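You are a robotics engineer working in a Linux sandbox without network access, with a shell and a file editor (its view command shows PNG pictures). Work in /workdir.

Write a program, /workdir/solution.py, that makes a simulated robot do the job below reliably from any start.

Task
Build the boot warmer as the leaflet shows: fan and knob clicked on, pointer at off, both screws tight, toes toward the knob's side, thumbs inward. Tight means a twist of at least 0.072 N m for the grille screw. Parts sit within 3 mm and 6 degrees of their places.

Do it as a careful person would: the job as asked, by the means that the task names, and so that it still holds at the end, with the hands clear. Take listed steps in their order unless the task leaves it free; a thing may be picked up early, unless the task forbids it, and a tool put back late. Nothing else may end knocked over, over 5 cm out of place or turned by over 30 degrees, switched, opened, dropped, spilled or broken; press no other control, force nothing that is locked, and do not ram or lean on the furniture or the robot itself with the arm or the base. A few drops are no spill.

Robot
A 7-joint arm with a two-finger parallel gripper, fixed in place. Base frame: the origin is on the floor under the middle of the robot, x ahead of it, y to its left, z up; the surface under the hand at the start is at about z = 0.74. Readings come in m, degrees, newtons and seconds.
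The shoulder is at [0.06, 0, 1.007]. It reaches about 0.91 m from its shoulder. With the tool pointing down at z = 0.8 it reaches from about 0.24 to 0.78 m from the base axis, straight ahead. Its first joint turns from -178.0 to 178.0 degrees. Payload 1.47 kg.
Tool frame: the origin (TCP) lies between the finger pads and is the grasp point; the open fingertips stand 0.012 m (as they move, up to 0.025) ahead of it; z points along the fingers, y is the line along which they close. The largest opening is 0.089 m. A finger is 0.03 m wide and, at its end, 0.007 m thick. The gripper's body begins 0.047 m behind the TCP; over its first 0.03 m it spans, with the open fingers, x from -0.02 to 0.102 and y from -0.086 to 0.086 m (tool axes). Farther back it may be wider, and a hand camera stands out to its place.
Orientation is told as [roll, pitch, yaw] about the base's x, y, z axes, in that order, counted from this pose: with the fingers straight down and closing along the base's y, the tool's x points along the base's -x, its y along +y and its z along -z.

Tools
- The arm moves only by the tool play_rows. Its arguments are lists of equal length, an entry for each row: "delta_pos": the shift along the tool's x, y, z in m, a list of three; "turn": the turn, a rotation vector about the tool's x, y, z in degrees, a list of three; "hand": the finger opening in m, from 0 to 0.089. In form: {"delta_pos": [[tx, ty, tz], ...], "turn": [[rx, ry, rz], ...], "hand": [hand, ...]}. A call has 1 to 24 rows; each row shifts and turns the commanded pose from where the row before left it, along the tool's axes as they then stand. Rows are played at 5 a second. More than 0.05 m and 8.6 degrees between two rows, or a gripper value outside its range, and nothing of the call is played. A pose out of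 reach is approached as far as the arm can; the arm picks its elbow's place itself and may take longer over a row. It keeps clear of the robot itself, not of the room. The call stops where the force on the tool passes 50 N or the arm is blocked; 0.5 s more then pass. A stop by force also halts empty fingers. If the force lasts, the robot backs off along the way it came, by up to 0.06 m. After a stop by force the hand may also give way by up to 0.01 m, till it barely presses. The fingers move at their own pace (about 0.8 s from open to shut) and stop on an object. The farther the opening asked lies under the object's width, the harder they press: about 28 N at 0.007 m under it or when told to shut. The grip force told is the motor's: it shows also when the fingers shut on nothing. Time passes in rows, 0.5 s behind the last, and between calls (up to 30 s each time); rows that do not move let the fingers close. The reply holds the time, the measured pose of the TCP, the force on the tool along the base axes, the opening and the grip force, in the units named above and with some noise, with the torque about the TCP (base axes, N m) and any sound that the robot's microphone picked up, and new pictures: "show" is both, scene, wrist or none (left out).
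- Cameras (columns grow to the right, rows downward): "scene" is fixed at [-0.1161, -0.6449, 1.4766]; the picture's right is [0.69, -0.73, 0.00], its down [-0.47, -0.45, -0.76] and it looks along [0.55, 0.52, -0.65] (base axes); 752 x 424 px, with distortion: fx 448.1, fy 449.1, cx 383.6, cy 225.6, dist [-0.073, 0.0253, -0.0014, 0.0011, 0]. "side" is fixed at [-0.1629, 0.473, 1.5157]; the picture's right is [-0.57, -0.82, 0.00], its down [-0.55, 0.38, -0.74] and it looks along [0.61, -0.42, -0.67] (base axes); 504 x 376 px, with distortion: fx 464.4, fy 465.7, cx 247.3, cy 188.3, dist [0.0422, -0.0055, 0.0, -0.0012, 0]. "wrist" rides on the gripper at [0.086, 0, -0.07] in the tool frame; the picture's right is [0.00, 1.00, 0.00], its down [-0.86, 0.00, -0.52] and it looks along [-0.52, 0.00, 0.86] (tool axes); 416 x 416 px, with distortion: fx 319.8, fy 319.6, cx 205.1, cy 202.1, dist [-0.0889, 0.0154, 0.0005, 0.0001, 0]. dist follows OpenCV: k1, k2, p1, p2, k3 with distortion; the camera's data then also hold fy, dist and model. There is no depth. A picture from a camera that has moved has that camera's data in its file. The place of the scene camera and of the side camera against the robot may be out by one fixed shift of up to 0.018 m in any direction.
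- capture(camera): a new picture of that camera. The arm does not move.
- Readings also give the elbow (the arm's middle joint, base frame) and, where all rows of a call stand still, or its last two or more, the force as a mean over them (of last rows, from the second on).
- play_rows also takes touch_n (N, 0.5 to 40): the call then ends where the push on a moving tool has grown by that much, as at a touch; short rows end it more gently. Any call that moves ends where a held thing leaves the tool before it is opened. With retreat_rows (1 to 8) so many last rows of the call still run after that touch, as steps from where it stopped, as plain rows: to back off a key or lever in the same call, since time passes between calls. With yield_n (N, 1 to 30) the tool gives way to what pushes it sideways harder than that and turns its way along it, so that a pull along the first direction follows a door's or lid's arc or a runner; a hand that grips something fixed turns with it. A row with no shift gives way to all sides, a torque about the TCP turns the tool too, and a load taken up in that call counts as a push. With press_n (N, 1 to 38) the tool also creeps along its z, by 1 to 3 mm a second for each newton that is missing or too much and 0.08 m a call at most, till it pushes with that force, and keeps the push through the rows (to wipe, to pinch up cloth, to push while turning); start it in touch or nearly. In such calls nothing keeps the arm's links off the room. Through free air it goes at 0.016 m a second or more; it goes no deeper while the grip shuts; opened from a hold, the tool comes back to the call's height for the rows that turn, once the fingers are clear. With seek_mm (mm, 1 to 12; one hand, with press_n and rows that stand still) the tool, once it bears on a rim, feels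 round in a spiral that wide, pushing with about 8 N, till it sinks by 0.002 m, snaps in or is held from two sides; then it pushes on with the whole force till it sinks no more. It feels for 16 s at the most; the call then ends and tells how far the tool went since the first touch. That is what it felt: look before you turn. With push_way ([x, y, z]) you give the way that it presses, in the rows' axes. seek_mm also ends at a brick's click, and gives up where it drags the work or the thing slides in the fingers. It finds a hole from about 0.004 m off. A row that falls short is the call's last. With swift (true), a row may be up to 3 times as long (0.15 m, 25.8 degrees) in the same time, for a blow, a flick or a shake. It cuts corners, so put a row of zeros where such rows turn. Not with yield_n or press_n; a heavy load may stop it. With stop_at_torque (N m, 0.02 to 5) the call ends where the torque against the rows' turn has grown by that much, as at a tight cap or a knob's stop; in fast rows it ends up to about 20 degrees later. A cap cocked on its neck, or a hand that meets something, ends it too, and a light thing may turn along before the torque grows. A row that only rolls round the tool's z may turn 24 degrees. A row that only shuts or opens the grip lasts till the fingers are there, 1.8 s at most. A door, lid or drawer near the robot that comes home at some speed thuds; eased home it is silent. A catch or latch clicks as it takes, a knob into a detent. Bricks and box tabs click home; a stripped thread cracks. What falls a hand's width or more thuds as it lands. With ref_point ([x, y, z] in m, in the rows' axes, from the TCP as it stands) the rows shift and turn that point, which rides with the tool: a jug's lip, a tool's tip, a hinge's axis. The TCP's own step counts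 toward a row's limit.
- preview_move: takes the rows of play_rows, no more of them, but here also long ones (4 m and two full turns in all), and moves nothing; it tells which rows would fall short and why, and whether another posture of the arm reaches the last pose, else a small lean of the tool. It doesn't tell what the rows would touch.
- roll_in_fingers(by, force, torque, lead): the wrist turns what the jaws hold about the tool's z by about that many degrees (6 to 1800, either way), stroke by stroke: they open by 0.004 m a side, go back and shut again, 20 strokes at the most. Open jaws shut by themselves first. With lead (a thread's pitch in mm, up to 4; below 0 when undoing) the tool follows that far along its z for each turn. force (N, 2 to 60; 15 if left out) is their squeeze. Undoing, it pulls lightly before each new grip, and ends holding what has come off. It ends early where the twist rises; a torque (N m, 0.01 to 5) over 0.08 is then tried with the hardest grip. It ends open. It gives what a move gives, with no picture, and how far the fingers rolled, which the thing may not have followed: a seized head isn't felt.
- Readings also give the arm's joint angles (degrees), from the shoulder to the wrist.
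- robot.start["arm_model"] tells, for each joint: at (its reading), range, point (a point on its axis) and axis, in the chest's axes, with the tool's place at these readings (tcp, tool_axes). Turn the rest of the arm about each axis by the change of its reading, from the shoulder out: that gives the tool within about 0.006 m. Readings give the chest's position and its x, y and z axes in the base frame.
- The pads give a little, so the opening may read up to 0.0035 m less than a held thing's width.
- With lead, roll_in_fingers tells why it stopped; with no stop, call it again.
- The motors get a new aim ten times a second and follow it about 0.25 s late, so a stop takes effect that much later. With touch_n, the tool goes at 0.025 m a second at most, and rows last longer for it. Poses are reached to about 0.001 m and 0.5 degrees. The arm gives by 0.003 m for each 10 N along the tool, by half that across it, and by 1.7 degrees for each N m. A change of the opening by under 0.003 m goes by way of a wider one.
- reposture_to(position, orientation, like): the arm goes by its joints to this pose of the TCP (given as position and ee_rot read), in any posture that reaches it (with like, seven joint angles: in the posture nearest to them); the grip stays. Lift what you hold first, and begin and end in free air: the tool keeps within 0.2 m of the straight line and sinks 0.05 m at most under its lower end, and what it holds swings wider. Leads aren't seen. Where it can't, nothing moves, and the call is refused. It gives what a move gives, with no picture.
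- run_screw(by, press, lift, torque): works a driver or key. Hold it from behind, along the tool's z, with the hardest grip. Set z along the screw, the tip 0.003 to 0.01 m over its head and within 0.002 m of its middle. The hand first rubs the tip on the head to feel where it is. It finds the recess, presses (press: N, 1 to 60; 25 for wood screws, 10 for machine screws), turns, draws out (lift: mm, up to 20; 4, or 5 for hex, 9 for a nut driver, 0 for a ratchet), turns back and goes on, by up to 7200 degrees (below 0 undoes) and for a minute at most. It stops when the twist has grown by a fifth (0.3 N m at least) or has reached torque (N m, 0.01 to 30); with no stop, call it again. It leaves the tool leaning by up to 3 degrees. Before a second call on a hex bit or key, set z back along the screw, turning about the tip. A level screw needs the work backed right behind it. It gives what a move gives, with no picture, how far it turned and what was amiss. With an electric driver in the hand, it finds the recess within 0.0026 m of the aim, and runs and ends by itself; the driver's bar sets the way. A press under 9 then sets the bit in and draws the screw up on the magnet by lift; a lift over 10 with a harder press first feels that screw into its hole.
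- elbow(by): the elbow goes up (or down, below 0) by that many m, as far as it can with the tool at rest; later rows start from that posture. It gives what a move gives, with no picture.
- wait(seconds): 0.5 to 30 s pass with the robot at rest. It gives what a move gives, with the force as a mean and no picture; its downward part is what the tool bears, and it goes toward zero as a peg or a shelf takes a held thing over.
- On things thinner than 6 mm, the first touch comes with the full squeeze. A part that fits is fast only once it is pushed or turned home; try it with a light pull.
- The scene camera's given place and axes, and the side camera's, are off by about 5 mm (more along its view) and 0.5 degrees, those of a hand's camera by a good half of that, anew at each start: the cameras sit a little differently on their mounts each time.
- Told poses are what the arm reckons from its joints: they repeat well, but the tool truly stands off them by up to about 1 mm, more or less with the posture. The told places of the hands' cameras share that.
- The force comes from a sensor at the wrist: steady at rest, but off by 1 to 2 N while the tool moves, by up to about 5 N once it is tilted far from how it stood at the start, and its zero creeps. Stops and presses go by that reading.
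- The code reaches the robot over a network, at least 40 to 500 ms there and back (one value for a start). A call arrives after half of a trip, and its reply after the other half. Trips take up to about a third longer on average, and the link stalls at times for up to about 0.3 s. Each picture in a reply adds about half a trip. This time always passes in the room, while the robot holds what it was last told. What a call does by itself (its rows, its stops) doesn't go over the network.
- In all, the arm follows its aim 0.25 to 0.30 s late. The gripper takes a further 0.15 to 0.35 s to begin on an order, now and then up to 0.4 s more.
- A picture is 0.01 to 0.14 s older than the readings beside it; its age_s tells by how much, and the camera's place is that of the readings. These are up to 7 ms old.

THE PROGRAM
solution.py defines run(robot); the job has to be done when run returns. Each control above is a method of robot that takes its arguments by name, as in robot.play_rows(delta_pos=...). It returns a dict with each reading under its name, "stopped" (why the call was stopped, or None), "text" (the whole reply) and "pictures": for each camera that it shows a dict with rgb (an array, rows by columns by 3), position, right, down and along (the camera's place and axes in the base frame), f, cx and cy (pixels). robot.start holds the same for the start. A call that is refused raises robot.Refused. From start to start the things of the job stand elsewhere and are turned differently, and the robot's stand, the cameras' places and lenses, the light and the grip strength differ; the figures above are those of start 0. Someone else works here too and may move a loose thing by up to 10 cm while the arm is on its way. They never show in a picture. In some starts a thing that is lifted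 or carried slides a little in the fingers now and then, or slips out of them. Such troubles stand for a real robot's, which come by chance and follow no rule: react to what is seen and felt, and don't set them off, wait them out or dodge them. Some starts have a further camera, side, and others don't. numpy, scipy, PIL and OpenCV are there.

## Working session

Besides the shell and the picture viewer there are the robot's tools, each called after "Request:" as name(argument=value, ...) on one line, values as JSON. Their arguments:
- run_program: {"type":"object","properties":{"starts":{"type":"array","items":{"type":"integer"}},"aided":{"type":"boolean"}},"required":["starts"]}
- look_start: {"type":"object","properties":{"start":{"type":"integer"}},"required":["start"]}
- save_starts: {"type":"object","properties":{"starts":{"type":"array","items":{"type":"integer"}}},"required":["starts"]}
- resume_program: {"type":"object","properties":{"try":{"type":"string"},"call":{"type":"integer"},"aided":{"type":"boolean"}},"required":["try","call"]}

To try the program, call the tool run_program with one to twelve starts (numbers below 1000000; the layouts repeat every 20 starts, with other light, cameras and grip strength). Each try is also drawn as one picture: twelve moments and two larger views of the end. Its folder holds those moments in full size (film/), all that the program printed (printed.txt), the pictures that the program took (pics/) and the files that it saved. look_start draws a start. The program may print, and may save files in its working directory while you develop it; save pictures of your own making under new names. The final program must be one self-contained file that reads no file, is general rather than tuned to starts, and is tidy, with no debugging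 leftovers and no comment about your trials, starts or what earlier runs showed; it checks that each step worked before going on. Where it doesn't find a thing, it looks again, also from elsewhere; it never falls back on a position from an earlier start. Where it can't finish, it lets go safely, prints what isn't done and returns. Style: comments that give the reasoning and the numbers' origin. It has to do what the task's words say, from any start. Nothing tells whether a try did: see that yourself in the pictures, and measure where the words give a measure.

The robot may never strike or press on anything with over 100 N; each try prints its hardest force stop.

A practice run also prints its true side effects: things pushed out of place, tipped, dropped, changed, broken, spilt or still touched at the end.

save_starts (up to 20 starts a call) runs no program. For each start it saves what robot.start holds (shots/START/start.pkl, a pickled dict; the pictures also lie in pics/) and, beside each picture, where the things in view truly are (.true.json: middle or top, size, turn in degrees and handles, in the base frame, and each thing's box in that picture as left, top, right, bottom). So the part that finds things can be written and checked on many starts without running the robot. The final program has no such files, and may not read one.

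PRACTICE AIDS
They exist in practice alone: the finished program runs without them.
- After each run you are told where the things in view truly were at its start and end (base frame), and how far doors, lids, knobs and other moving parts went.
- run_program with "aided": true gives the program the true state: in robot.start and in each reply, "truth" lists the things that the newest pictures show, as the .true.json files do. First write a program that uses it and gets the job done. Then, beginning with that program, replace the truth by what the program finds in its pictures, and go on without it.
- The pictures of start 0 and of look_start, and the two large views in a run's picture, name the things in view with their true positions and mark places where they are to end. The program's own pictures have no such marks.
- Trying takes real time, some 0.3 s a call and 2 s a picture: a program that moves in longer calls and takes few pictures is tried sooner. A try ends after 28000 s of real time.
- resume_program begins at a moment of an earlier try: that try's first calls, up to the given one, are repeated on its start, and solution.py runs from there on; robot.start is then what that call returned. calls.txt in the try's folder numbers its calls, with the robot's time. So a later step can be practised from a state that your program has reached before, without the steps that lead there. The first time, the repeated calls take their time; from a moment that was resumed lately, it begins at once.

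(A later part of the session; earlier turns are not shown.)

```bash
cd /workdir && sed -n 1420,1800p sol_v47.py
```

```text
def tilt_of(tool):
    return angle_between(tool[:3, 2], -UP)


# A way to take a thing to a goal. It is let go short of the goal by so much; skew is how far the hand is turned
# from square to the thing, which the closing fingers then turn to themselves or hold by its corners.
Transfer = collections.namedtuple("Transfer", "cost thing grasp goal short skew", defaults=(None, None, None, 0.0, 0.0))
NO_WAY = Transfer(np.inf)
LOOK = 0.085  # the last look at a thing is from this far behind the grasp


class Planner:
    """Chooses grasps and paths that keep the hand, the arm and what it holds clear of the things on the bench."""

    def __init__(self, chain, bench):
        self.chain, self.bench = chain, bench
        self.tried = []  # the tool's poses in the grasps that this step has tried so far

    def reach_cost(self, tools, space):
        """How awkward the arm is in a run of poses; infinite if it cannot take them in one posture, or has no room."""
        solved = []
        for tool in tools:
            joints = self.chain.solve(tool, solved[-1] if solved else None)
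            if joints is None or space.room(self.chain.links(joints), 0.06) < 0.005:
                return np.inf
            solved.append(joints)
        return max(map(strain, solved)) if np.ptp(solved, axis=0).max() < 70 else np.inf

    @staticmethod
    def pick_room(grasp, frame, space, spare=0.0):
        """The hand's room on its way in and up. Sets the grasp's gap to share the room between both sides of the fingers."""
        tool, best = raised(grasp.tool(frame), grasp.feel), (-np.inf, 0)
        for gap in np.array([6, 4.5, 3]) * MM + spare:
            least = space.hand_room(tool, min(grasp.width + 2 * gap, WIDE_OPEN))
            if least > best[0] + 0.5 * MM:
                best = (least, gap)
            if least > 2.3 * MM or least < -2 * MM:
                break
        least, grasp.gap = best
        for way in [backed(tool, by) for by in (0.015, 0.035, 0.06, LOOK)] + [raised(tool, by) for by in (0.02, 0.05)]:
            if least > 0:
                least = min(least, space.hand_room(way, grasp.opening))
        return least

    @staticmethod
    def lowest(grasp, goal, slack, space):
        """How far above a goal a held thing must be let go for the hand to have room, and that room."""
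        tool, opening, short = grasp.tool(goal), grasp.width + 6 * MM, 0.0
        while (least := space.hand_room(raised(tool, short), opening)) < 1.2 * MM and short + 1.2 * MM - least < slack:
            short += max(1.5 * MM - least, MM)
        for by in (0.02, 0.045, 0.08):
            if least > 0:
                least = min(least, space.hand_room(raised(tool, short + by), opening))
        return short, least

    def transfer(self, thing, goals, slack=0.0, floor=None, firm=True, ignore=(), skew=0.0, best=NO_WAY):
        """The best way to take a thing to one of the goals, if it beats the best so far."""
        space, frame = Space(self.bench.all(but=(thing, *ignore))), turned(thing, skew)
        for family in grasps(thing.kind, frame, floor, firm):
            # No way is free of all faults, so what could be better by less than a sixth is not worked out.
            if family[0].cost >= 0.85 * best.cost:
                break
            tool = family[0].tool(frame)
            ends = [(goal, family[0].tool(goal)) for goal in goals]
            ends = [(goal, end, tilt_of(end) / 15 + 1.5 * ramp(tilt_of(end), 50, 65) + abs(skew) / 5) for goal, end in ends
                    if tilt_of(end) < (56 if firm else 66) and carry(end, HULL)[:, 2].min() + slack > TABLE - 0.015]
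            ends = [entry for entry in ends if family[0].cost + entry[2] < 0.85 * best.cost]
            pick_cost = self.reach_cost([tool, backed(tool, LOOK), raised(tool, 0.05)], space) if ends else np.inf
            gaps = [gap_between(tool, old) for old in self.tried]
            pick_cost += 1.5 * sum(length < 0.025 and angle < 20 for length, angle in gaps)
            for goal, end, cost in ends if pick_cost < np.inf else ():
                if family[0].cost + cost + pick_cost >= 0.85 * best.cost or space.hand_room(raised(end, slack), 0) < -0.025:
                    continue
                cost += pick_cost + self.reach_cost([end, raised(end, 0.1)], space)
                for grasp in family:
                    if grasp.cost + cost >= 0.85 * best.cost:
                        break
                    short, place_room = self.lowest(grasp, goal, slack + grasp.feel, space)
                    if place_room > MM and (least := self.pick_room(grasp, frame, space, grasp.spare(thing, frame))) > 1.5 * MM \
                            and (not skew or Space([thing]).hand_room(raised(grasp.tool(frame), grasp.feel), grasp.opening) > MM):
                        total = (grasp.cost + cost + short / 0.02 + ramp(place_room, 2.4 * MM, MM)
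                                 + 2 * ramp(least, 2.4 * MM, 1.5 * MM) + ramp(grasp.gap, 6 * MM, 3 * MM))
                        if total < best.cost:
                            best = Transfer(total, thing, grasp, goal, short, skew)
        return best

    def to_seat(self, thing, seat, ignore=(), best=NO_WAY):
        return self.transfer(thing, seat.goals(self.bench.base.frame), seat.slack, seat.floor, ignore=ignore, best=best)

    def free_spots(self, thing, keep_free):
        """Places in easy reach where the bench was seen bare and there is most room, the best first."""
        cells = CHART[::2, ::2][cv2.erode(np.uint8(self.bench.bare), np.ones((9, 9), np.uint8))[::2, ::2] > 0]
        points = np.c_[cells, np.full(len(cells), TABLE + 5 * MM)]
        reach = np.linalg.norm(cells - SHOULDER[:2], axis=1)
        points, reach = points[(reach > 0.3) & (reach < 0.7)], reach[(reach > 0.3) & (reach < 0.7)]
        clear = np.min([other.kind.body.distance(carry(inverse(other.frame), points))
                        for other in self.bench.all(but=[thing]) + keep_free] + [-self.bench.top.distance(points)], 0)
        merit = np.minimum(clear, 0.09) - 0.15 * np.abs(reach - 0.48) - 0.02 * np.linalg.norm(points - thing.middle, axis=1)
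        spots = []
        for index in np.argsort(-merit):
            if clear[index] > thing.kind.shape.radius / 2 + 0.025 \
                    and all(np.linalg.norm(points[index] - spot) > 0.07 for spot in spots):
                spots.append(points[index])
                if len(spots) == 3:
                    break
        return spots

    @staticmethod
    def put_down(thing, attitudes, spot):
        """A thing's poses when it touches the bench at a spot in one of some attitudes, turned any way."""
        shape, frames = thing.kind.shape, []
        for attitude, yaw in itertools.product(attitudes, range(0, 360, 30)):
            axes = rotation([0, 0, azimuth(spot) + yaw]) @ attitude
            frames.append(pose([*(spot - axes @ shape.middle)[:2], TABLE - (shape.corners @ axes[2]).min()], axes))
        return frames

    def to_upright(self, thing, spots, ignore=()):
        """A way to stand a fallen thing at one of some spots, or so nearly that it settles on its foot.

        The hand can turn it by about 110 degrees, so a thing that is upside down may have to be laid on its side first.
        """
        kind = thing.kind
        ends = [np.eye(3)] + [rotation([180, 0, 0])] * kind.reversible
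        level_axes = [grip.axis for grip in kind.grips if abs(thing.frame[2, :3] @ grip.axis) < 0.55]
        for lean in [*range(0, kind.settles + 1, 15)] + [75, 90] * bool(thing.lean > 115) if level_axes else ():
            leans = np.unique(np.round([side * lean * axis for axis in level_axes for side in (1, -1)], 6) + 0.0, axis=0)
            attitudes = [rotation(vector) @ end for vector in leans for end in ends]
            for spot, skew in itertools.product(spots, (0, 12, -12)):
                goals = self.put_down(thing, attitudes, spot)
                way = self.transfer(thing, goals, 6 * MM * (lean > 60), firm=False, ignore=ignore, skew=skew)
                if way.grasp:
                    return way
        return NO_WAY

    def to_bench(self, thing, spots, onward=None, ignore=()):
        """A way to one of some spots, where the thing rests as it does now. onward(stand-in) tells what it would cost
        to go on from there."""
        for spot, skew in itertools.product(spots, (0, 12, -12, 24, -24, 36, -36)):
            left = self.put_down(thing, [thing.frame[:3, :3]], spot)
            while left and (way := self.transfer(thing, left, firm=False, ignore=ignore, skew=skew)).grasp:
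                if onward is None or onward(Thing(thing.kind, way.goal)) < np.inf:
                    return way
                left = [goal for goal in left if goal is not way.goal]
        return NO_WAY

    def to_drag(self, thing):
        """Two poses of the shut fingers on a thing's top, between which they draw it to where it has more room; or None."""
        others, body = self.bench.all(but=[thing]), carry(thing.frame, thing.kind.shape.skin)
        space, top = Space(others), body[body[:, 2] > body[:, 2].max() - 1.5 * MM].mean(0) + tip_depth(0) * UP

        def room_after(step):
            rooms = [other.kind.body.distance(carry(inverse(other.frame), body + share * step + 3 * MM * UP)).min()
                     + 0.02 * (1 - share) for other in others for share in (0.3, 1)]
            reach = np.linalg.norm((top + step - SHOULDER)[:2])
            return min(*rooms, -self.bench.top.distance(top + step) - 0.02) - 0.1 * abs(reach - 0.48)

        for step in sorted((0.04 * spin(way)[:3, 0] for way in range(0, 360, 30)), key=room_after)[:-4:-1]:
            for turn in (0, 180, 90, -90):
                tools = [pose(top + share * step, tool_axes(heading(step) + turn)) for share in (0.15, 1.15)]
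                if min(space.hand_room(tool, 0) for tool in tools) > MM and self.reach_cost(tools, space) < np.inf:
                    return tools
        return None

    def has_room(self, space, tool, joints, opening, load, margin):
        """Whether hand, arm and load (points in the tool frame, or None) keep a margin from everything."""
        return (space.hand_room(tool, opening) > margin and (load is None or space.room(carry(tool, load)) > margin)
                and (joints is None or space.room(self.chain.links(joints), 0.06) > 0))

    def line_is_free(self, space, start, end, opening, load):
        """Whether a straight move away from a tight place has room; the farther on, the more it needs."""
        length, angle = gap_between(start, end)
        return all(self.has_room(space, blend(start, end, share), None, opening, load, min(share * length - 0.02, MM))
                   for share in np.linspace(0, 1, 2 + int(length / 0.015 + angle / 6))[1:])

    def aloft(self, tool, opening, load, joints=None, extra=0.0):
        """Poses above a pose, with their joint angles, that can be reached from it in a straight line; the nearest first.

        In them the hand and its load are above the tallest loose part, wherever that may have been put meanwhile.
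        """
        space, own = Space(self.bench.all()), self.chain.solve(tool) if joints is None else joints
        points = np.vstack([points for points, _ in hand_points(round(opening / MM))] + ([] if load is None else [load]))
        needed = max(TABLE + 0.13 + extra - carry(tool, points)[:, 2].min(), 0)
        inward = unit((SHOULDER - tool[:3, 3]) * [1, 1, 0])
        for rise in needed + np.array([0, 0.05, 0.1, 0.17]):
            # Backing along the fingers keeps the place in the camera's view.
            ways = [backed(tool, -rise / tool[2, 2])] if load is None and tilt_of(tool) < 47 else []
            for above in ways + [shifted(tool, rise * UP + pull * inward) for pull in (0, 0.03, 0.07, 0.12, 0.2)]:
                solved = self.chain.solve(above, own)
                if solved is not None and (own is None or np.abs(solved - own).max() < 80) \
                        and self.has_room(space, above, solved, opening, load, 0.016) \
                        and self.line_is_free(space, tool, above, opening, load):
                    yield above, solved
                    break

    def routes(self, joints, goal, opening, load, extra):
        """Lists of (pose, joints) that lead by the joints to above a goal: straight over, or by poses near the robot."""
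        space, start = Space(self.bench.all()), self.chain.forward(joints)[0]

        def is_free(stops):
            angles = [joints] + [stop[1] for stop in stops]
            between = [one + share * (other - one) for one, other in zip(angles, angles[1:])
                       for share in np.linspace(0, 1, 3 + int(np.abs(other - one).max() / 4))[1:-1]]
            return all(self.has_room(space, self.chain.forward(at)[0], at, opening, load, 0.012) for at in between)

        def near_robot(facing):
            via = pose(SHOULDER + spin(facing)[:3, 0] * 0.42 + 0.1 * UP, tool_axes(facing))
            return via, self.chain.solve(via)

        first, last, ends = azimuth(start[:3, 3]), azimuth(goal[:3, 3]), []
        for end in self.aloft(goal, opening, load, extra=extra):
            ends.append(end)
            if is_free([end]):
                yield [end]
        for vias in ([near_robot((first + last) / 2)], [near_robot(first), near_robot(last)]):
            yield from (vias + [end] for end in ends if is_free(vias + [end]))


# ---------------------------------------------------------------- the leaflet's steps

class Seat:
    """A part's place on the base, in mm from the middle of its top: where the foot ends up and where it first meets
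    its mate, which way it is turned, and by how much it may drop home where the hand cannot follow it."""

    def __init__(self, kind, at, foot, entry, yaw=0, slack=0, floor=None, clicks=False, mouth=None):
        self.kind, self.frame = kind, spin(yaw, np.array([*at, foot]) * MM)
        self.depth, self.slack, self.clicks = (entry - foot) * MM, slack * MM, clicks
        self.floor = None if floor is None else floor * MM  # the fingers must stay so high over the foot
        self.mouth = None if mouth is None else Mark(mouth(entry - foot), 1)  # the dark opening of a mate that has play
        self.forces = (1.5, 2) if kind is SCREW else (3, 7, 12, 20)  # N; a screw, held by its round head, tips easily
        self.thing = None

    def goals(self, base):
        same = twins(SCREW if self.kind is FAN else self.kind)  # the fan may go on at any turn
        return [base @ self.frame @ twin for twin in same]


def leaflet_steps():
    """The seats in the leaflet's order. A screw's seat is where it stands on its thread, before it is turned."""
    wide, narrow = functools.partial(oblong, 33.2, 23.2), functools.partial(oblong, 18.2, 12.2)
    return [Seat(FAN, POCKET, -35, -22, clicks=True), Seat(FILTER, POCKET, -8, 0, floor=9.2), Seat(GRILLE, POCKET, 0, 8),
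            *[Seat(SCREW, at, -6.7, 4, floor=12.5, mouth=functools.partial(circle, 6.2)) for at in SCREW_HOLES],
            Seat(KNOB, KNOB_SHAFT, 0, 12, clicks=True),  # its pointer is then toward -x, where OFF is printed
            *[Seat(POD, at, -31, 0, slack=12, floor=21) for at in BOOT_SOCKETS],
            *[Seat(BOOT_TUBE, at, -19, 0, floor=21) for at in BOOT_SOCKETS],
            *[Seat(COLLAR, at, 0, 91, slack=26, mouth=wide) for at in BOOT_SOCKETS],
            *[Seat(BOOT, at, 72, 91, mouth=wide) for at in BOOT_SOCKETS],
            *[Seat(GLOVE_TUBE, at, -22, 0, floor=24) for at in GLOVE_SOCKETS],
            *[Seat(GLOVE, at, 27, 43, yaw, mouth=narrow) for at, yaw in zip(GLOVE_SOCKETS, (0, 180))]]


# ---------------------------------------------------------------- looking, carrying, taking and setting down

class Setback(Exception):
    """A step did not go as it should, and may be tried again."""


def view_of(point, yaw, distance, tilt=0.0):
    """The tool pose from which the hand camera, standing toward yaw, has a point in the middle of its picture."""
    axes = tool_axes(yaw, tilt)
    return pose(point - axes @ carry(CAMERA, distance * UP), axes)


def overview(facing, widths=(50, 50)):
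    """Two fans of views over the bench: straight down on its near half, slanted on its far half.

    The hand stays over 1.02 m, which is above everything on the bench, and short of the wall.
    """
    near, far = (np.linspace(-width, width, 1 + round(2 * width / step)) for width, step in zip(widths, (25, 20)))
    views = []
    for turns, radius, height, tilt in [(near[::-1], 0.44, 1.13, 31), (far, 0.56, 1.15, 51)]:
        for turn in facing + turns:
            axes = tool_axes(turn, tilt)
            views.append(pose([*(SHOULDER + radius * spin(turn)[:3, 0])[:2], height] - axes @ CAMERA[:3, 3], axes))
    return views


class Handling:
    """What the robot does with any thing on the bench. held is the thing in the hand, and hold its pose in the tool frame."""

    def __init__(self, robot):
        self.robot, self.arm = robot, Arm(robot)
        # A picture with nothing in it to measure can make the arithmetic fail; that counts as a setback too.
        self.setbacks = (Setback, robot.Refused, ValueError, IndexError, cv2.error)
        self.bench = self.planner = None
        self.held = self.hold = self.first_sight = None
        self.doubted = None  # the thing that was last reached for
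        self.visited = []  # where this step has looked closely for missing things
        self.held_opening = 0.0
        self.handled = set()  # the kinds of which one has been in the hand
        self.survey_turns = itertools.cycle((10, -8, 3))
        self.homes = {}  # where the things stood that are not parts, and must stand again

    # -- looking

    def views(self, poses):
        """Pictures from those of some poses in free air that the arm can take."""
        pictures = []
        for tool in poses:
            joints = self.arm.chain.solve(tool)
            if joints is not None and self.arm.swing(tool, joints):
                pictures.append(self.arm.look())
        return pictures

    def turn_over(self, base, height, turns):
        """Pictures with the tool upright over the base's middle, turned by its last joint alone."""
        spot = base[:3, 3] + height * UP
        return self.views([pose(spot, tool_axes(azimuth(spot) + turn)) for turn in turns])

    def rise_to_survey(self):
        """Lifts the empty hand above the leaflet, which is 0.26 m tall, and opens it."""
        if self.planner:
            self.rise()
            facing = azimuth(self.arm.tool[:3, 3])
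            self.travel(pose(SHOULDER + 0.42 * spin(facing)[:3, 0] + 0.05 * UP, tool_axes(facing)))
        else:
            self.arm.move(raised(self.arm.aim, max(0, 1.05 - self.arm.aim[2, 3])))
        self.arm.grip(WIDE_OPEN)

    def survey(self):
        """Finds the base, the hand camera's true place, the leaflet and the loose things."""
        self.rise_to_survey()
        rough, match = sight_base([Picture(self.robot.start["pictures"]["scene"])])
        if match < 0.6:
            rough, match = sight_base(self.views(overview(10, (100, 100))))
        facing = azimuth(rough[:3, 3])
        wide = self.views(overview(facing))
        base, _ = find_base(wide)
        high = self.turn_over(base, 0.2, (0, -120, 120))
        base, share = find_base(high) if len(high) == 3 else (base, 0)
        if share < 0.1:
            raise Setback("the base was not found")
        self.arm.mount, base = calibrate([high, self.turn_over(base, 0.095, (120, 0, -120))], wide, base)
        self.arm.move(raised(self.arm.aim, 0.06))
        for picture in wide:
            picture.frame = picture.told @ self.arm.mount
        self.bench = Bench(base, find_leaflet(wide, base)[0], wide + high)
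        self.planner = Planner(self.arm.chain, self.bench)
        self.bench.search(wide + high, LOOSE_KINDS)
        if self.bench.missing():
            self.look_everywhere(self.bench.missing())

    def look_everywhere(self, kinds):
        """Looks over the whole bench again, wider and each time from other places."""
        self.rise_to_survey()
        self.track_down(kinds, self.views(overview(azimuth(self.bench.base.frame[:3, 3]) + next(self.survey_turns), (62, 70))))

    def track_down(self, kinds, pictures):
        """Takes a close look at the likeliest places where some pictures suggest a missing thing, new places first."""
        def visits(thing, spots):
            return sum(np.linalg.norm(thing.middle - spot) < 0.015 + thing.kind.shape.radius for spot in spots)

        for kind in [kind for kind in self.bench.missing() if kind in kinds]:
            found, visited = [thing for thing in self.bench.sightings(kind, pictures)[0] if thing.score > 0.3], []
            for thing in sorted(found, key=lambda thing: 0.1 * visits(thing, self.visited) - thing.score):
                if kind in self.bench.missing() and len(visited) < 4 and not visits(thing, visited):
                    visited.append(thing.middle)
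                    self.bench.things.append(thing)
                    self.inspect(thing)
            self.visited += visited

    def inspect(self, thing):
        """Finds how a thing lies, from close by and from three sides. If it is not there, it is forgotten."""
        distances = (0.14 + 1.8 * thing.kind.shape.radius) * np.array([1, 1.25, 1.6])
        self.bench.examine(thing, list(self.side_views(thing.middle, distances, (0, 15, -10), [thing])))
        if thing.score < (0.35 if thing.kind is SCREW else 0.45):
            self.bench.things.remove(thing)

    def look_again(self, thing):
        self.inspect(thing)
        if thing not in self.bench.things:
            self.look_around(thing.middle, [thing.kind])

    def side_views(self, point, distances, slants, but=()):
        """Pictures of a point from one side after another, if possible with nothing in between but some things.

        The fingers lean by the first of the slants that can be had; far out they have to point away from the robot.
        """
        self.rise()
        self.arm.grip(WIDE_OPEN)
```

```bash
cd /workdir && sed -n 1800,2190p sol_v47.py
```

```text
        self.arm.grip(WIDE_OPEN)
        for turn in (0, 100, -100):
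            space, screens = Space(self.bench.all()), Space(self.bench.all(but))
            views = [view_of(point, azimuth(point) + turn * share, distance, tilt) for distance in distances
                     for share, tilt in [(1, slant) for slant in slants] + [(0.5, 55), (0.25, 55), (0.6, 31), (0.1, 60)]]
            views.sort(key=lambda view: screens.room(np.linspace(carry(view, CAMERA[:3, 3]), point + 5 * MM * UP, 40)) < 0)
            view = next((view for view in views if self.planner.reach_cost([view], space) < np.inf
                         and self.planner.has_room(space, view, None, WIDE_OPEN, None, 0.02)), None)
            if view is not None:
                self.travel(view)
                self.go(view)
                yield self.arm.look()

    def look_around(self, point, kinds):
        """Looks for missing things near a point, and if they are not there, everywhere."""
        pictures = list(self.side_views(np.r_[point[:2], TABLE], (0.34, 0.42), (15, 0)))
        kinds = kinds + [thing.kind for picture in pictures for thing in self.bench.review(picture)]
        self.track_down(kinds, pictures)
        if set(kinds) & set(self.bench.missing()):
            self.look_everywhere(kinds)

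    def review(self, target=None):
        """Takes a picture and checks the bench against it. What has been moved is looked for at once."""
        gone = self.bench.review(self.arm.look(), target)
        for thing in gone:
            if thing.kind in self.bench.missing():
                self.look_around(thing.middle, [other.kind for other in gone])
        if gone:
            raise Setback(f"the {gone[0].kind.name} was not where it had been")

    # -- moving

    def load(self):
        return None if self.held is None else carry(self.hold, self.held.kind.shape.skin)

    def grips(self):
        """The fingers are asked to shut well under the thing's width, so they close in when it is lost."""
        return self.arm.opening > self.held_opening - max(2.5 * MM, 0.15 * min(self.held_opening, 0.035))

    def check_grip(self):
        if self.held and not self.grips():
            raise Setback(f"the {self.held.kind.name} slipped out of the fingers")

    def go(self, tool, touch=None, stride=0.04):
        """A straight move that has to arrive."""
        arrived = self.arm.move(tool, touch, stride, rest=1)
        self.check_grip()
        if not arrived:
            raise Setback(f"a move fell short ({self.arm.reply['stopped']})")

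    def rise(self, extra=0.0):
        """Takes the hand straight up from among the parts."""
        above = next(self.planner.aloft(self.arm.aim, self.arm.opening, self.load(), self.arm.joints, extra), None)
        goal = above[0] if above else raised(self.arm.aim, max(0.03, TABLE + 0.22 - self.arm.aim[2, 3]))
        if gap_between(self.arm.aim, goal)[0] > 2 * MM:
            self.arm.move(goal)
            self.check_grip()

    def travel(self, goal):
        """Goes up and over to a pose from which the way to a goal is straight and free.

        The robot makes its own check of such a way; where it refuses, higher ways are tried.
        """
        for extra in (0, 0.06, 0.13, 0.2):
            self.rise(extra)
            for stops in itertools.islice(self.planner.routes(self.arm.joints, goal, self.arm.opening, self.load(), extra), 4):
                before = self.arm.tool
                arrived = all(self.arm.swing(*stop) for stop in stops)
                self.check_grip()
                if arrived:
                    return
                if gap_between(before, self.arm.tool)[0] > MM:
                    break
        raise Setback("no free way was found")

    # -- taking and setting down

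    def take(self, way):
        """Looks at a thing from afar and from close by, takes it and lifts it off the bench."""
        thing, grasp = way.thing, way.grasp

        def tool():
            return raised(grasp.tool(turned(thing, way.skew)), grasp.feel)

        self.doubted = thing
        self.planner.tried.append(tool())
        self.rise()
        self.arm.grip(grasp.opening)
        self.travel(backed(tool(), LOOK))
        for close in (False, True):
            planned = thing.frame
            if close:
                self.go(backed(tool(), LOOK))
            self.review(thing if close else None)
            space = Space(self.bench.all(but=[thing]))
            if gap_between(planned, thing.frame)[1] > 20 or space.hand_room(tool(), grasp.opening) < 0.3 * MM:
                raise Setback(f"the {thing.kind.name} needs another grasp")
        self.go(backed(tool(), 0.04))
        touched = not self.arm.move(tool(), touch=4, rest=1)
        if gap_between(self.arm.tool, tool())[0] > 3 * MM:
            raise Setback(f"the fingers met something on their way to the {thing.kind.name}")
        if touched or grasp.feel and not self.arm.move(raised(tool(), -grasp.feel - 2 * MM), touch=1.5, stride=MM):
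            self.arm.move(raised(self.arm.tool, 0.6 * MM))
        self.arm.grip(grasp.width - SQUEEZE)
        if not -4.5 * MM < self.arm.opening - grasp.width < 2.5 * MM + 0.6 * MM * abs(way.skew):
            self.arm.grip(grasp.opening)
            raise Setback(f"the fingers did not close on the {thing.kind.name} as they should")
        # The pads centre the thing between them and turn it square; along them it stays where it stood.
        off = carry(inverse(self.arm.tool), tool()[:3, 3] - grasp.feel * UP) * [1, 0, 1]
        self.held, self.hold, self.held_opening = thing, shifted(grasp.hold, off), min(self.arm.opening, grasp.width)
        self.bench.things.remove(thing)
        self.handled.add(thing.kind)
        self.trace(self.arm.look())
        above, thing.frame = raised(tool(), 0.03), turned(thing, way.skew)
        self.go(above, stride=0.015)

    def trace(self, picture):
        """Notes how the held thing looks, so that a slide between the pads will show."""
        self.first_sight = Tracing(picture, self.held.kind.shape, picture.tool @ self.hold, self.bench.shapes()), self.hold

    def check_hold(self, picture):
        """Follows a thing that has slid between the pads, down by its weight or up by a push, and tilted in doing so."""
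        tool, (tracing, gripped) = picture.tool, self.first_sight
        if len(tracing.points) < 20:  # it was hidden when it was gripped
            return self.trace(picture)
        closing, pads = tool[:3, 1], (tip_depth(self.held_opening) - 8 * MM) * UP
        up = unit(UP - closing * closing[2])
        freedom = np.array([[*up, 0, 0, 0], [*np.cross(tool[:3, :3] @ pads, closing), *closing]])

        def merit(frame):
            # Edges behind the thing can pass for its own, so the farther it would have tilted, the less that is believed.
            return tracing.agreement(picture, frame) / (1 + (gap_between(tool, frame)[1] / 14) ** 2)

        now = max(tool, tool @ self.hold @ inverse(gripped), key=merit)
        starts = [now]
        if merit(now) < 0.45:
            starts += sorted((nudged(tool, np.array([slide * MM, np.radians(tilt)]) @ freedom)
                              for slide in np.arange(-12, 5, 1.5) for tilt in range(-10, 11, 2)), key=merit)[-3:]
        best = max((fit(tracing, start, [picture], freedom, (3, 2, 2))[0] for start in starts), key=merit)
        # A screw's edges are partly reflections, which move by themselves, so it takes more to believe them.
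        if merit(best) > max((1.7 if self.held.kind is SCREW else 1.15) * merit(now) + 0.03, 0.25):
            self.hold = inverse(tool) @ best @ gripped
        elif merit(now) > 0.25:
            self.hold = inverse(tool) @ now @ gripped

    def let_go(self, gap):
        """Opens the hand where it is; the thing is taken to stay where it was held."""
        thing = self.held
        thing.frame = self.arm.tool @ self.hold
        self.held = None
        self.bench.things.append(thing)
        self.arm.settle()
        self.arm.grip(max(self.held_opening, self.arm.opening) + 2 * gap)
        return thing

    def set_down(self, goal):
        """Brings the held thing to a pose on the bench, by touch, and leaves it there."""
        self.travel(raised(goal @ inverse(self.hold), 0.02))
        self.check_hold(self.arm.look())
        self.go(raised(goal @ inverse(self.hold), 0.02))
        self.arm.move(raised(self.arm.aim, -0.026), touch=2, stride=(1 if self.held.kind is SCREW else 3) * MM)
        self.check_grip()
        thing = self.let_go(4 * MM)
        thing.frame = goal
        self.rise()

    def free_spots(self, thing):
        return self.planner.free_spots(thing, [Thing(kind, frame) for kind, frame in self.homes.items()])

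    def shift(self, thing, onward=None):
        """Takes a thing to a free spot in easy reach."""
        way = self.planner.to_bench(thing, self.free_spots(thing), onward)
        if way.grasp:
            self.take(way)
            self.set_down(way.goal)
        else:
            self.drag(thing)
        if thing.fallen or way.skew or not way.grasp:
            self.look_again(thing)

    def drag(self, thing):
        """Where the fingers cannot get round a thing, they press lightly on its top and draw it away."""
        tools = self.planner.to_drag(thing)
        self.doubted = thing
        if not tools:
            raise Setback(f"no way was found to take the {thing.kind.name}")
        self.rise()
        self.arm.grip(0)
        self.travel(raised(tools[0], 0.015))
        self.go(raised(tools[0], 0.015))
        self.arm.move(raised(tools[0], -6 * MM), touch=2, stride=2 * MM)
        self.arm.play([pose((inverse(tools[0]) @ tools[1])[:3, 3] / 8)] * 8, press_n=3)
        self.arm.aim = self.arm.tool
        self.go(raised(self.arm.aim, 0.02))

    def stand_up(self, thing):
        """A step toward having a fallen thing on its foot. It may first need a place and a turn that suit the arm."""
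        spots = self.free_spots(thing)
        way = self.planner.to_upright(thing, spots[:2])
        if way.grasp:
            self.take(way)
            self.set_down(way.goal)
            self.look_again(thing)
        elif not self.clear_way(lambda ignore: self.planner.to_bench(thing, spots[:1], ignore=ignore).grasp, [thing.frame]):
            self.shift(thing, lambda stand_in: self.planner.to_upright(stand_in, [stand_in.middle], [thing]).cost)

    def clear_way(self, works, near):
        """Moves a loose part aside without which a step could be planned. Tells whether there was one."""
        loose = [thing for thing in self.bench.things if not thing.fitted and thing.kind not in (BLOCK, DRIVER)]
        blockers = [thing for thing in loose if 0.005 < min(apart(thing.frame, frame) for frame in near) < 0.25]
        if not blockers or works([]) or not works(blockers):
            return False
        for thing in sorted(blockers, key=lambda thing: -min(apart(thing.frame, frame) for frame in near)):
            if works(rest := [other for other in blockers if other is not thing]):
                blockers = rest
        for thing in blockers:
            self.shift(thing)
        return bool(blockers)

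    def recover(self):
        """After a setback: puts back what is still held and looks closely at it, or looks for what has fallen."""
        if self.held and self.grips():
            try:
                self.go(raised(self.arm.aim, 0.02))
                self.set_down(self.held.frame)
            except self.setbacks as setback:
                print(f"setback: {setback}")
        if self.held:
            kind, where = self.held.kind, carry(self.arm.tool @ self.hold, self.held.kind.shape.middle)
            if self.grips():
                self.arm.move(raised(self.arm.aim, TABLE - self.arm.aim[2, 3]), touch=2)
                self.bench.things.remove(self.let_go(4 * MM))
            self.held = None
            self.look_around(where, [kind])
        elif self.doubted in self.bench.things and not self.doubted.fitted:
            self.look_again(self.doubted)
        self.doubted = None
        self.rise()


# ---------------------------------------------------------------- the job

# Where a part meets the rim instead of going in, it is tried beside that. The mates' chamfers catch it
# within 1.4 mm. Offsets are along the pads and across them in mm, and about the upright in degrees.
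RETRIES = [(0, 0, 0), (1.8, 0, 0), (-1.8, 0, 0), (0, 1.8, 0), (0, -1.8, 0), (0, 0, 4), (0, 0, -4), (3.6, 0, 0), (-3.6, 0, 0),
           (1.8, 1.8, 0), (-1.8, -1.8, 0), (1.8, -1.8, 0), (-1.8, 1.8, 0)]
HANDLE, GRIP_BEHIND = 33 * MM, 50 * MM  # the driver's width where it is held, and how far behind its neck that is
# As felt with the tip: a screw's head stands 12.7 mm over the base and goes down by 5.3 mm, and its recess is 2.9 mm deep.
HEAD, THREAD, RECESS = 12.7 * MM, 5.3 * MM, 2.9 * MM
TWIST = 0.14  # N m: twice the 0.072 asked for, as the wrist's reading is good to about 0.02
STROKE, WOUND_BACK = 270, 150  # degrees; three quarters of a turn bring the bit back in line with the cross
# The recess draws the tip in from about 1.2 mm. It is felt for at these places, in mm along the pads and across them.
SEARCH = [(0, 0), (-1.5, 0), (1.5, 0), (0, -1.5), (0, 1.5), (-1.7, -1.7), (1.7, 1.7), (-1.7, 1.7), (1.7, -1.7),
          (-2.7, 0), (2.7, 0)]


def driver_hold(lean, grip):
    """The driver's pose in the tool frame, when the middle of its handle is so far ahead of the TCP."""
    return pose(grip * UP, rotation([0, lean, 0])) @ pose(GRIP_BEHIND * UP)


def levered(tip, yaw, tilt, slope, pivot):
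    """The tool pose for a driver whose tip is at a point and which points toward yaw and down by slope,
    when its handle turns between the pads about pivot (in the tool frame)."""
    axes, slope = tool_axes(yaw, tilt), np.radians(slope)
    along = spin(yaw)[:3, 0] * np.cos(slope) - UP * np.sin(slope)
    return pose(tip - (SHAFT + GRIP_BEHIND) * along - axes @ pivot, axes)


class Job(Handling):

    def __init__(self, robot):
        super().__init__(robot)
        self.seats = leaflet_steps()
        self.base_is_known = True
        self.loose_screws = [seat for seat in self.seats if seat.kind is SCREW]
        self.fruitless = 0  # setbacks with the driver since it was taken or last turned a screw

    def attempt(self, step, *arguments, times=10):
        """Does a step, and again after each setback."""
        self.planner.tried, self.visited = [], []
        for attempt in range(times):
            try:
                if attempt:
                    self.recover()
                return step(*arguments)
            except self.setbacks as setback:
                print(f"setback: {setback}")
        raise Setback("too many setbacks")

    def build(self):
        self.survey()
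        for seat in self.seats:
            if seat.kind is KNOB:
                self.attempt(self.tighten_screws, times=30)
                self.attempt(self.tidy)
            self.attempt(self.fit_part, seat)
            print(f"fitted: {seat.kind.name}")
        self.rise_to_survey()

    def loose(self, kind):
        """The loose things of a kind; if none is known, they are looked for."""
        if all(thing.fitted for thing in self.bench.of(kind)):
            self.look_everywhere([kind])
        found = [thing for thing in self.bench.of(kind) if not thing.fitted]
        if not found:
            raise Setback(f"no {kind.name} was found")
        return found

    def check_base(self, picture, reaches):
        """Finds the base afresh, since it stands loose and the arm's errors change with its posture."""
        others = self.bench.shapes(but=[self.bench.base])
        if self.held:
            others.append((self.held.kind.shape, picture.tool @ self.hold))
        frame, share = fit(BASE.shape, self.bench.base.frame, [picture], LEVEL, reaches, others)
        if share > 0.22:
            self.bench.move_base(frame)
        return share > 0.22

    def look_at_base(self):
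        """A picture from above the base, which has to be there."""
        picture = self.arm.look()
        self.base_is_known = self.check_base(picture, (10, 6, 4, 3, 2))
        if not self.base_is_known:
            raise Setback("the base was not where it had been")
        return picture

    def find_base_again(self):
        self.rise_to_survey()
        pictures = self.views(overview(azimuth(self.bench.base.frame[:3, 3])))
        frame, share = find_base(pictures)
        if share < 0.22:
            raise Setback("the base was not found")
        self.bench.move_base(frame)
        self.base_is_known = True

    # -- parts

    def plan(self, seat, things, ignore=()):
        best = NO_WAY
        for thing in things:
            best = self.planner.to_seat(thing, seat, ignore, best)
        return best

    def fit_part(self, seat):
        if not seat.thing:
            self.bring(seat)
        self.check_seated(seat)

    def prepare(self, seat):
        """Clears the base, stands a part up and makes room for it, as far as is needed. Gives the way to the seat."""
        for _ in range(6):
            strays = sorted(self.bench.strays(), key=lambda thing: thing.kind is seat.kind)
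            things = strays or self.loose(seat.kind)
            standing = [thing for thing in things if not thing.fallen]
            if strays and (len(strays) > 1 or strays[0].kind is not seat.kind):
                self.shift(strays[0])
            elif (way := self.plan(seat, standing)).grasp:
                return way
            elif not standing:
                self.stand_up(things[len(self.planner.tried) // 4 % len(things)])
            elif not self.clear_way(lambda ignore: self.plan(seat, standing, ignore).grasp,
                                    [thing.frame for thing in standing] + [self.bench.base.frame @ seat.frame]):
                thing = standing[len(self.planner.tried) % len(standing)]
                self.shift(thing, lambda stand_in: self.planner.to_seat(stand_in, seat, [thing]).cost)
        raise Setback(f"no way was found to fit the {seat.kind.name}")

    def bring(self, seat):
        way = self.prepare(seat)
        goal = inverse(self.bench.base.frame) @ way.goal
        self.take(way)
        self.insert(seat, goal, way.short)
        seat.thing = self.let_go(3 * MM)
        seat.thing.frame, seat.thing.fitted = self.bench.base.frame @ goal, True
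        self.go(raised(self.arm.aim, 0.045), stride=0.015)
        self.rise()

    def find_mouth(self, seat, picture):
        """How far the mate's opening lies from its due place: the grille and the tubes have about 1.5 mm of play."""
        if seat.mouth:
            due, held = self.bench.base.frame @ seat.frame, [(self.held.kind.shape, picture.tool @ self.hold)]
            found, share = fit(seat.mouth, due, [picture], LEVEL[:2], (4, 3, 2), held)
            if share > 0.6 and apart(found, due) < 2.5 * MM:
                return found[:3, 3] - due[:3, 3]
        return np.zeros(3)

    def insert(self, seat, goal, short):
        """Takes the held part to its seat; goal is its pose there, in the base's frame."""
        def tool(above, offset=(0, 0, 0)):
            frame = self.bench.base.frame @ goal
            across = unit((frame @ inverse(self.hold))[:3, 1] * [1, 1, 0])
```

```bash
cd /workdir && sed -n 2190,2560p sol_v47.py
```

```text
            across = unit((frame @ inverse(self.hold))[:3, 1] * [1, 1, 0])
            by = MM * (offset[0] * np.cross(across, UP) + offset[1] * across) + above * UP
            return shifted(frame, by) @ spin(offset[2]) @ inverse(self.hold)

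        self.travel(tool(seat.depth + 0.012))
        picture = self.look_at_base()
        self.check_hold(picture)
        mouth = self.find_mouth(seat, picture)
        self.go(tool(seat.depth + 0.014))
        for offset in np.array(RETRIES) * (0.6 if seat.kind is SCREW else 1):
            picture = self.arm.look()
            self.check_hold(picture)
            self.check_base(picture, (4, 3, 2))
            rim = shifted(tool(seat.depth, offset), mouth)
            if self.enter(seat, rim) and self.press_home(seat, tool(0, offset), short):
                return
            self.go(raised(self.arm.aim, rim[2, 3] + 0.011 - self.arm.aim[2, 3]), stride=0.01)
        raise Setback(f"the {seat.kind.name} did not go in")

    def enter(self, seat, rim):
        """Lowers the part a little way past its mate's rim. Tells whether it got past.

        The joints stick by up to 1 mm, so the way down is in steps that each make up for the last one's error.
        At 5 mm a second, the arm's lag adds only 4 N to a touch, which does not yet tilt the part in the fingers.
        """
        for above in (8, 5, 2.5):
            self.go(raised(rim, above * MM))
            self.arm.aim = self.arm.tool
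        entered = any(self.arm.move(raised(rim, -2.5 * MM), touch=force, stride=MM) for force in seat.forces[:2])
        self.check_grip()
        return entered

    def press_home(self, seat, home, short):
        """Pushes the part down by touch, with more force where it rubs or has to click. Tells whether it went in."""
        if seat.mouth:  # the part takes its loose mate along to where both belong
            self.arm.move(raised(home, self.arm.aim[2, 3] - home[2, 3]), touch=3, stride=MM)
        self.arm.heard = ""
        for force in seat.forces:
            self.arm.move(raised(home, short or -(2 + force / 3) * MM), touch=force,
                          stride=(1 if seat.kind is SCREW else 3.5) * MM)
            self.check_grip()
            left = self.arm.tool[2, 3] - home[2, 3] - short
            if "snap" in self.arm.heard if seat.clicks else left < 1.5 * MM:
                break
            if force > 3 and left > seat.depth - short - 4 * MM:
                return False
        self.arm.settle()
        if seat.clicks:  # where the sound was missed, a light pull does not lift the part
            return "snap" in self.arm.heard \
                or left < 2.5 * MM and not self.arm.move(raised(self.arm.aim, 5 * MM), touch=4, stride=MM)
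        if seat.kind is SCREW and left < 4 * MM:  # a screw that has tipped over comes as low, but does not resist sideways
            there = self.arm.aim
            caught = not self.arm.move(shifted(there, 4 * MM * self.bench.base.frame[:3, 0]), touch=1.5, stride=0.6 * MM)
            self.go(there)
            return caught
        return left < 4 * MM  # the part may hang lower in the fingers than was seen

    def sitting(self, thing):
        """How high over its place a fitted thing shows, or None if it does not show there at all.

        The first picture is from where the hand is. Where that leaves a doubt, more are taken from other sides.
        """
        heights, curves = np.arange(-2, 100 if thing.kind is COLLAR else 32) * MM, []
        for picture in itertools.chain([self.arm.look()],
                                       self.side_views(thing.middle, (0.2, 0.26, 0.34), (-10, 0, 15), [thing])):
            self.check_base(picture, (6, 4, 3, 2))
            if picture.shows(carry(thing.frame, thing.kind.shape.skin)).mean() > 0.6:
                others = [(other.kind.body, other.frame) for other in self.bench.all(but=[thing])]
                curves.append([borne_out(thing.kind.shape, raised(thing.frame, height), [picture], others) for height in heights])
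                shares = np.mean(curves, 0)
                if shares.max() > 0.45 and heights[shares.argmax()] < 2.5 * MM:
                    break
        if not curves or shares.max() < 0.3:
            return None
        return heights[shares.argmax()] if shares.max() > 1.2 * shares[heights < 2.5 * MM].max() else 0.0

    def check_seated(self, seat):
        """A part that is seen off its seat counts as loose again. One that is seen nowhere is where it was felt to go."""
        thing, height = seat.thing, self.sitting(seat.thing)
        if height is None:
            self.bench.things.remove(thing)
            self.look_around(thing.middle, [thing.kind])
            if thing.kind in self.bench.missing():
                self.bench.things.append(thing)
                print(f"the {thing.kind.name} was felt to go in, but could not be seen there")
                return
        if height != 0:
            seat.thing, thing.fitted, thing.frame = None, False, raised(thing.frame, height or 0)
            raise Setback(f"the {thing.kind.name} did not stay in its place")

    # -- screws

    def driver_grasp(self, driver, ignore=()):
        """From above, across the handle, with the tool's x toward the tip and the fingertips 6 mm over the bench.

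        The handle is round, so the hand may lean away from what stands close by. None if there is no room.
        """
        space, middle = Space(self.bench.all(but=[driver, *ignore])), carry(driver.frame, -GRIP_BEHIND * UP)
        for roll in (0, 6, -6, 12, -12):
            axes = tool_axes(heading(driver.frame[:3, 2])) @ rotation([roll, 0, 0])
            tool = pose(middle - axes[:, 2] * (tip_depth(HANDLE) - (10 - abs(roll) / 4) * MM), axes)
            grasp = Grasp(HANDLE, inverse(tool) @ driver.frame, 0)
            if self.planner.pick_room(grasp, driver.frame, space) > 1.5 * MM:
                return grasp
        return None

    def in_socket(self, outward, height, share):
        """The tool's pose with the driver's tip at a boot socket, so far outward and so high (mm), and a share of the
        way from square to the fingers to along them.

        At first the tool leans 47 degrees toward the tip, so that the handle stays clear of the base.
        """
        base = self.bench.base.frame
        tip = carry(base, np.array([-outward, BOOT_SOCKETS[0][1], height]) * MM)
        return levered(tip, heading(-base[:3, 0]), -47 * (1 - share), 50 + 40 * share, 14.5 * MM * UP)

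    def lay_down(self, home, pivot):
        """The tool's poses while the driver's tip rests on the bench and the handle is lowered."""
        tip, yaw = [*carry(home, SHAFT * UP)[:2], TABLE + MM], heading(home[:3, 2])
        return [levered(tip, yaw, 45 * (1 - share), 45 - 38 * share, pivot) for share in np.linspace(0, 1, 11)]

    def driver_home(self, home, ignore=()):
        """The place nearest the driver's own where the hand has room to lay it down and open, or None."""
        space, aside = Space(self.bench.all(but=ignore)), unit(np.cross(UP, home[:3, 2]))
        for across, along in sorted(itertools.product((0, 12, -12, 24, -24), (0, 20, -20)), key=np.linalg.norm):
            place = shifted(home, MM * (across * aside + along * np.cross(aside, UP)))
            poses, body = self.lay_down(place, 20 * MM * UP), carry(place, DRIVER.shape.skin)
            if (self.bench.top.distance(body).max() < -0.01 or across == along == 0) and space.room(body + 5 * MM * UP) > 3 * MM \
                    and all(space.hand_room(tool, HANDLE + 0.01) > 2 * MM for tool in poses):
                return place
        return None

    def driver_has_room(self, driver, ignore=()):
        space = Space(self.bench.all(but=[driver, *ignore]))
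        return self.driver_grasp(driver, ignore) and self.driver_home(self.homes[DRIVER], [driver, *ignore]) is not None \
            and all(space.hand_room(self.in_socket(110, -18, share), HANDLE) > 3 * MM for share in np.linspace(0, 1, 11))

    def follow_driver(self):
        """Finds how the driver leans, to some 5 degrees, and how it has slid, by its yellow neck; its steel is too faint."""
        picture = self.arm.look()
        mask = np.ones_like(picture.clear)

        def match(state):
            return colour_match(DRIVER, picture.tool @ driver_hold(*state), [picture], [mask])

        rough = max(itertools.product(range(-20, 105, 4), (4 * MM, 12 * MM, 20 * MM)), key=match)
        best = max(itertools.product(rough[0] + np.arange(-4, 4.1), rough[1] + np.arange(-6, 6.1, 2) * MM), key=match)
        if match(best) < 0.3:
            raise Setback("the screwdriver was not seen in the hand")
        self.hold = driver_hold(*best)
        return best

    def take_driver(self):
        driver = self.loose(DRIVER)[0]
        if DRIVER not in self.handled:
            self.homes[DRIVER] = driver.frame
        if not self.driver_has_room(driver):
            self.clear_way(lambda ignore: self.driver_has_room(driver, ignore), [driver.frame, self.bench.base.frame])
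        grasp = self.driver_grasp(driver)
        if not grasp:
            self.drag(driver)
            raise Setback("the hand had no room at the screwdriver")
        self.take(Transfer(0, driver, grasp))
        self.arm.grip(0)
        self.held_opening, self.fruitless = self.arm.opening, 0

    def set_driver_straight(self):
        """Levers the driver round between the pads till it points along the fingers, and gauges its length on the base.

        Its tip goes into a boot socket, whose walls are 71.6 and 112.4 mm from the base's middle, and the hand swings
        over it. The shaft, 5.5 mm thick, ends against the outer wall; the last steps make up for what the arm gives.
        """
        def tip_at(outward, height):
            tool, point = self.in_socket(outward, height, 1 - slant), np.array([-outward, BOOT_SOCKETS[0][1], height]) * MM
            return shifted(tool, carry(self.bench.base.frame, point) - carry(tool @ self.hold, SHAFT * UP))

        slant = np.clip(np.degrees(np.arctan2(self.hold[0, 2], self.hold[2, 2])) / 87, 0, 1)
        self.travel(tip_at(92 - 26 * slant, 46))
        self.look_at_base()
        self.go(tip_at(92 - 26 * slant, 46))
        if not self.arm.move(tip_at(92 + 14 * slant, -16), touch=4):
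            self.go(tip_at(92 - 26 * slant, 46))
            self.follow_driver()
            raise Setback("the screwdriver's tip missed the socket")
        if slant < 0.1:
            self.go(self.in_socket(66, -18, 1))
        for share in np.linspace(1 - slant, 1, 2 + int(9 * slant))[1:]:
            self.go(self.in_socket(109.7, -18, share))
        for _ in range(3):
            self.arm.aim = self.arm.tool
            self.go(self.in_socket(109.7, -18, 1))
        self.go(self.in_socket(98, -18, 1))
        self.go(raised(self.arm.aim, 0.05))
        if abs(self.follow_driver()[0]) > 20:
            raise Setback("the screwdriver did not come straight")
        self.go(shifted(self.arm.aim, -0.045 * self.bench.base.frame[:3, 1]))  # between the two sockets
        if self.arm.move(raised(self.arm.aim, -0.06), touch=2, stride=MM):
            raise Setback("the screwdriver's tip did not meet the base")
        self.hold = pose((self.arm.tool[2, 3] - self.bench.base.frame[2, 3] - SHAFT) * UP)
        self.go(raised(self.arm.aim, 0.03))
        self.check_length()

    def check_length(self, lost=0.0):
        """A driver that has slid up so far that the pads are on the handle's taper sits askew, and has to be taken anew."""
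        if self.hold[2, 3] - lost < GRIP_BEHIND + 10 * MM:
            self.put_driver_back()
            raise Setback("the screwdriver had slid too far in the fingers")

    def tip_over(self, spot, height, offset=(0, 0), turn=WOUND_BACK):
        """The tool's pose with the upright driver's tip so high over a spot of the base, and an offset in mm from there."""
        point = carry(self.bench.base.frame, [*spot, height])
        return pose(point + (self.hold[2, 3] + SHAFT) * UP, tool_axes(azimuth(point) + turn)) @ pose(np.array([*offset, 0]) * MM)

    def tip(self):
        return carry(inverse(self.bench.base.frame) @ self.arm.tool @ self.hold, SHAFT * UP)

    def feel(self, spot, top, offset):
        """Lowers the tip on a screw's head that stands about as high as top. Gives the height at which it touches.

        The steps make up for the joints' sticking. The touch is light, since 1.4 N sideways would turn the driver.
        """
        if self.tip()[2] < top + 1.5 * MM:
            self.go(raised(self.arm.aim, top + 3.5 * MM - self.tip()[2]))
        for above in (3, 1.5):
            self.go(self.tip_over(spot, top + above * MM, offset))
            self.arm.aim = self.arm.tool
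        self.arm.move(self.tip_over(spot, top - 0.011, offset), touch=1.2, stride=0.5 * MM)
        self.check_grip()
        return self.tip()[2]

    def feel_head(self, spot, top):
        """The height of a screw's head, felt on either side of its recess."""
        return max(self.feel(spot, top, (0, side)) for side in (3.2, -3.2))

    def set_in(self, spot, top):
        """Sets the tip into the recess, where it touches lower than on the head. Gives the head's height as it is felt now.

        That changes where the driver slides in the fingers. A driver that leans is drawn straight by the recess.
        """
        for offset in SEARCH:
            depth = top - self.feel(spot, top, offset)
            if not -MM < depth < RECESS + MM:
                top = self.feel_head(spot, top)
                self.check_length(HEAD - THREAD - top)
                depth = top - self.feel(spot, top, offset)
            if 0.8 * MM < depth < RECESS + MM:
                if any(offset):
                    self.arm.move(raised(self.arm.aim, -4 * MM), touch=3, stride=0.8 * MM)
                    self.go(self.tip_over(spot, self.tip()[2] - MM))
                return top
        raise Setback("the screw's recess was not found")

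    def turn_screw(self, left):
        """A stroke, with so much of the thread left. Tells whether the screw is then tight.

        A stop takes 0.3 s and the twist grows by 0.01 N m a degree, so the last turns are slow. After the stop, the arm's
        spring presses with 7 N and the twist is read at rest, step by step. A bit that climbs out shows in the push.
        """
        idle, twists = self.arm.reply["torque"][2], [0]
        if self.arm.roll(STROKE, 18 if left > 1.5 * MM else 6, press_n=4, stop_at_torque=0.07):
            return False
        self.arm.move(raised(self.arm.aim, -3 * MM))
        push = self.arm.reply["force"][2]
        while min(twists[-2:]) < TWIST and len(twists) < 13 and self.arm.reply["force"][2] < push + 3:
            self.arm.roll(3, 3)
            twists.append(self.arm.reply["torque"][2] - idle)
        return min(twists[-2:]) >= TWIST

    def drive(self, seat):
        """Runs a screw down in some nine strokes of the wrist. Each has to take the tip down by about 0.6 mm."""
        spot, stalls = seat.frame[:2, 3], 0
        self.travel(self.tip_over(spot, 0.04, turn=0))
        self.go(self.tip_over(spot, 0.04, turn=0))
        self.look_at_base()
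        self.arm.roll(-WOUND_BACK, 24)
        top = self.feel_head(spot, HEAD + MM)
        if top > HEAD + 2 * MM:
            raise Setback("the screwdriver did not meet the screw's head where it should")
        for _ in range(15):
            top = self.set_in(spot, top)
            tight = self.turn_screw(top - (HEAD - THREAD))
            end, sunk = self.tip()[:2], top - RECESS - self.tip()[2]
            self.go(raised(self.arm.aim, 0.02 if tight else 9 * MM))
            if tight:
                return
            stalls, top = stalls + 1, top - max(sunk, 0)
            if 0.2 * MM < sunk < 1.4 * MM:  # the joints give way to the recess, which shows where it truly is
                spot, stalls, self.fruitless = (spot + end) / 2, 0, 0
            self.check_length(HEAD - THREAD - top)
            if stalls > 1:
                break
            self.arm.roll(wrap(heading(self.arm.aim[:3, 0]) - heading(self.tip_over(spot, 0, turn=0)[:3, 0])) - WOUND_BACK, 24)
        raise Setback("a screw did not go down as it was turned")

    def put_driver_back(self):
        self.rise()
        home = self.driver_home(self.homes[DRIVER])
        if home is None:
            raise Setback("the screwdriver's place is taken")
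        first, *arc = self.lay_down(home, self.follow_driver()[1] * UP)
        self.travel(raised(first, 0.02))
        self.go(raised(first, 0.02))
        self.arm.move(raised(first, -6 * MM), touch=1.5, stride=3 * MM)
        for tool in arc:
            self.go(tool)
        self.arm.move(raised(self.arm.aim, -0.012), touch=3, stride=3 * MM)
        self.let_go(5 * MM).frame = home
        self.rise()

    def recover(self):
        """The driver is kept in the hand after a setback, unless setbacks repeat or the base has to be looked for."""
        if self.held and self.held.kind is DRIVER and self.grips():
            self.rise()
            self.fruitless += 1
            if self.fruitless > 2 or not self.base_is_known:
                self.put_driver_back()
        else:
            super().recover()
        if not self.base_is_known:
            self.find_base_again()

    def tighten_screws(self):
        if self.loose_screws and not self.held:
            self.take_driver()
        while self.loose_screws:
            self.set_driver_straight()
            self.drive(self.loose_screws[0])
            screw = self.loose_screws.pop(0).thing
            screw.frame = raised(screw.frame, -THREAD)
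            print("tightened: screw")
        if self.held:
            self.put_driver_back()

    def tidy(self):
        """Checks that the driver lies where it lay, well within the 50 mm and 30 degrees allowed, or puts it there."""
        driver, home = self.loose(DRIVER)[0], self.homes[DRIVER]
        grasp = self.driver_grasp(driver)
        if grasp:
            self.arm.grip(grasp.opening)
            self.travel(backed(grasp.tool(driver.frame), LOOK))
            self.review(driver)
        if np.linalg.norm(driver.middle - carry(home, DRIVER.shape.middle)) > 0.04 \
                or angle_between(driver.frame[:3, 2], home[:3, 2]) > 20:
            self.take_driver()
            self.set_down(home)
            raise Setback("the screwdriver had come to lie off its place")

    def give_up(self):
        """Leaves what is held on the bench, and tells what is not done."""
        for _ in range(3 if self.planner else 0):
            try:
                self.recover()
                if self.held:
                    self.put_driver_back()
                self.rise_to_survey()
                break
            except self.setbacks as setback:
                print(f"setback: {setback}")
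        steps = [f"fit a {seat.kind.name}" for seat in self.seats if not seat.thing]
        steps += ["tighten a screw"] * len(self.loose_screws)
        print("not done: " + (", ".join(steps) or "the last checks"))


def run(robot):
    job = Job(robot)
    try:
        job.build()
    except job.setbacks as setback:
        print(f"stopped: {setback}")
        job.give_up()
```

```bash
cd /workdir && cp sol_v47.py solution.py
```

```text
(no output)
```

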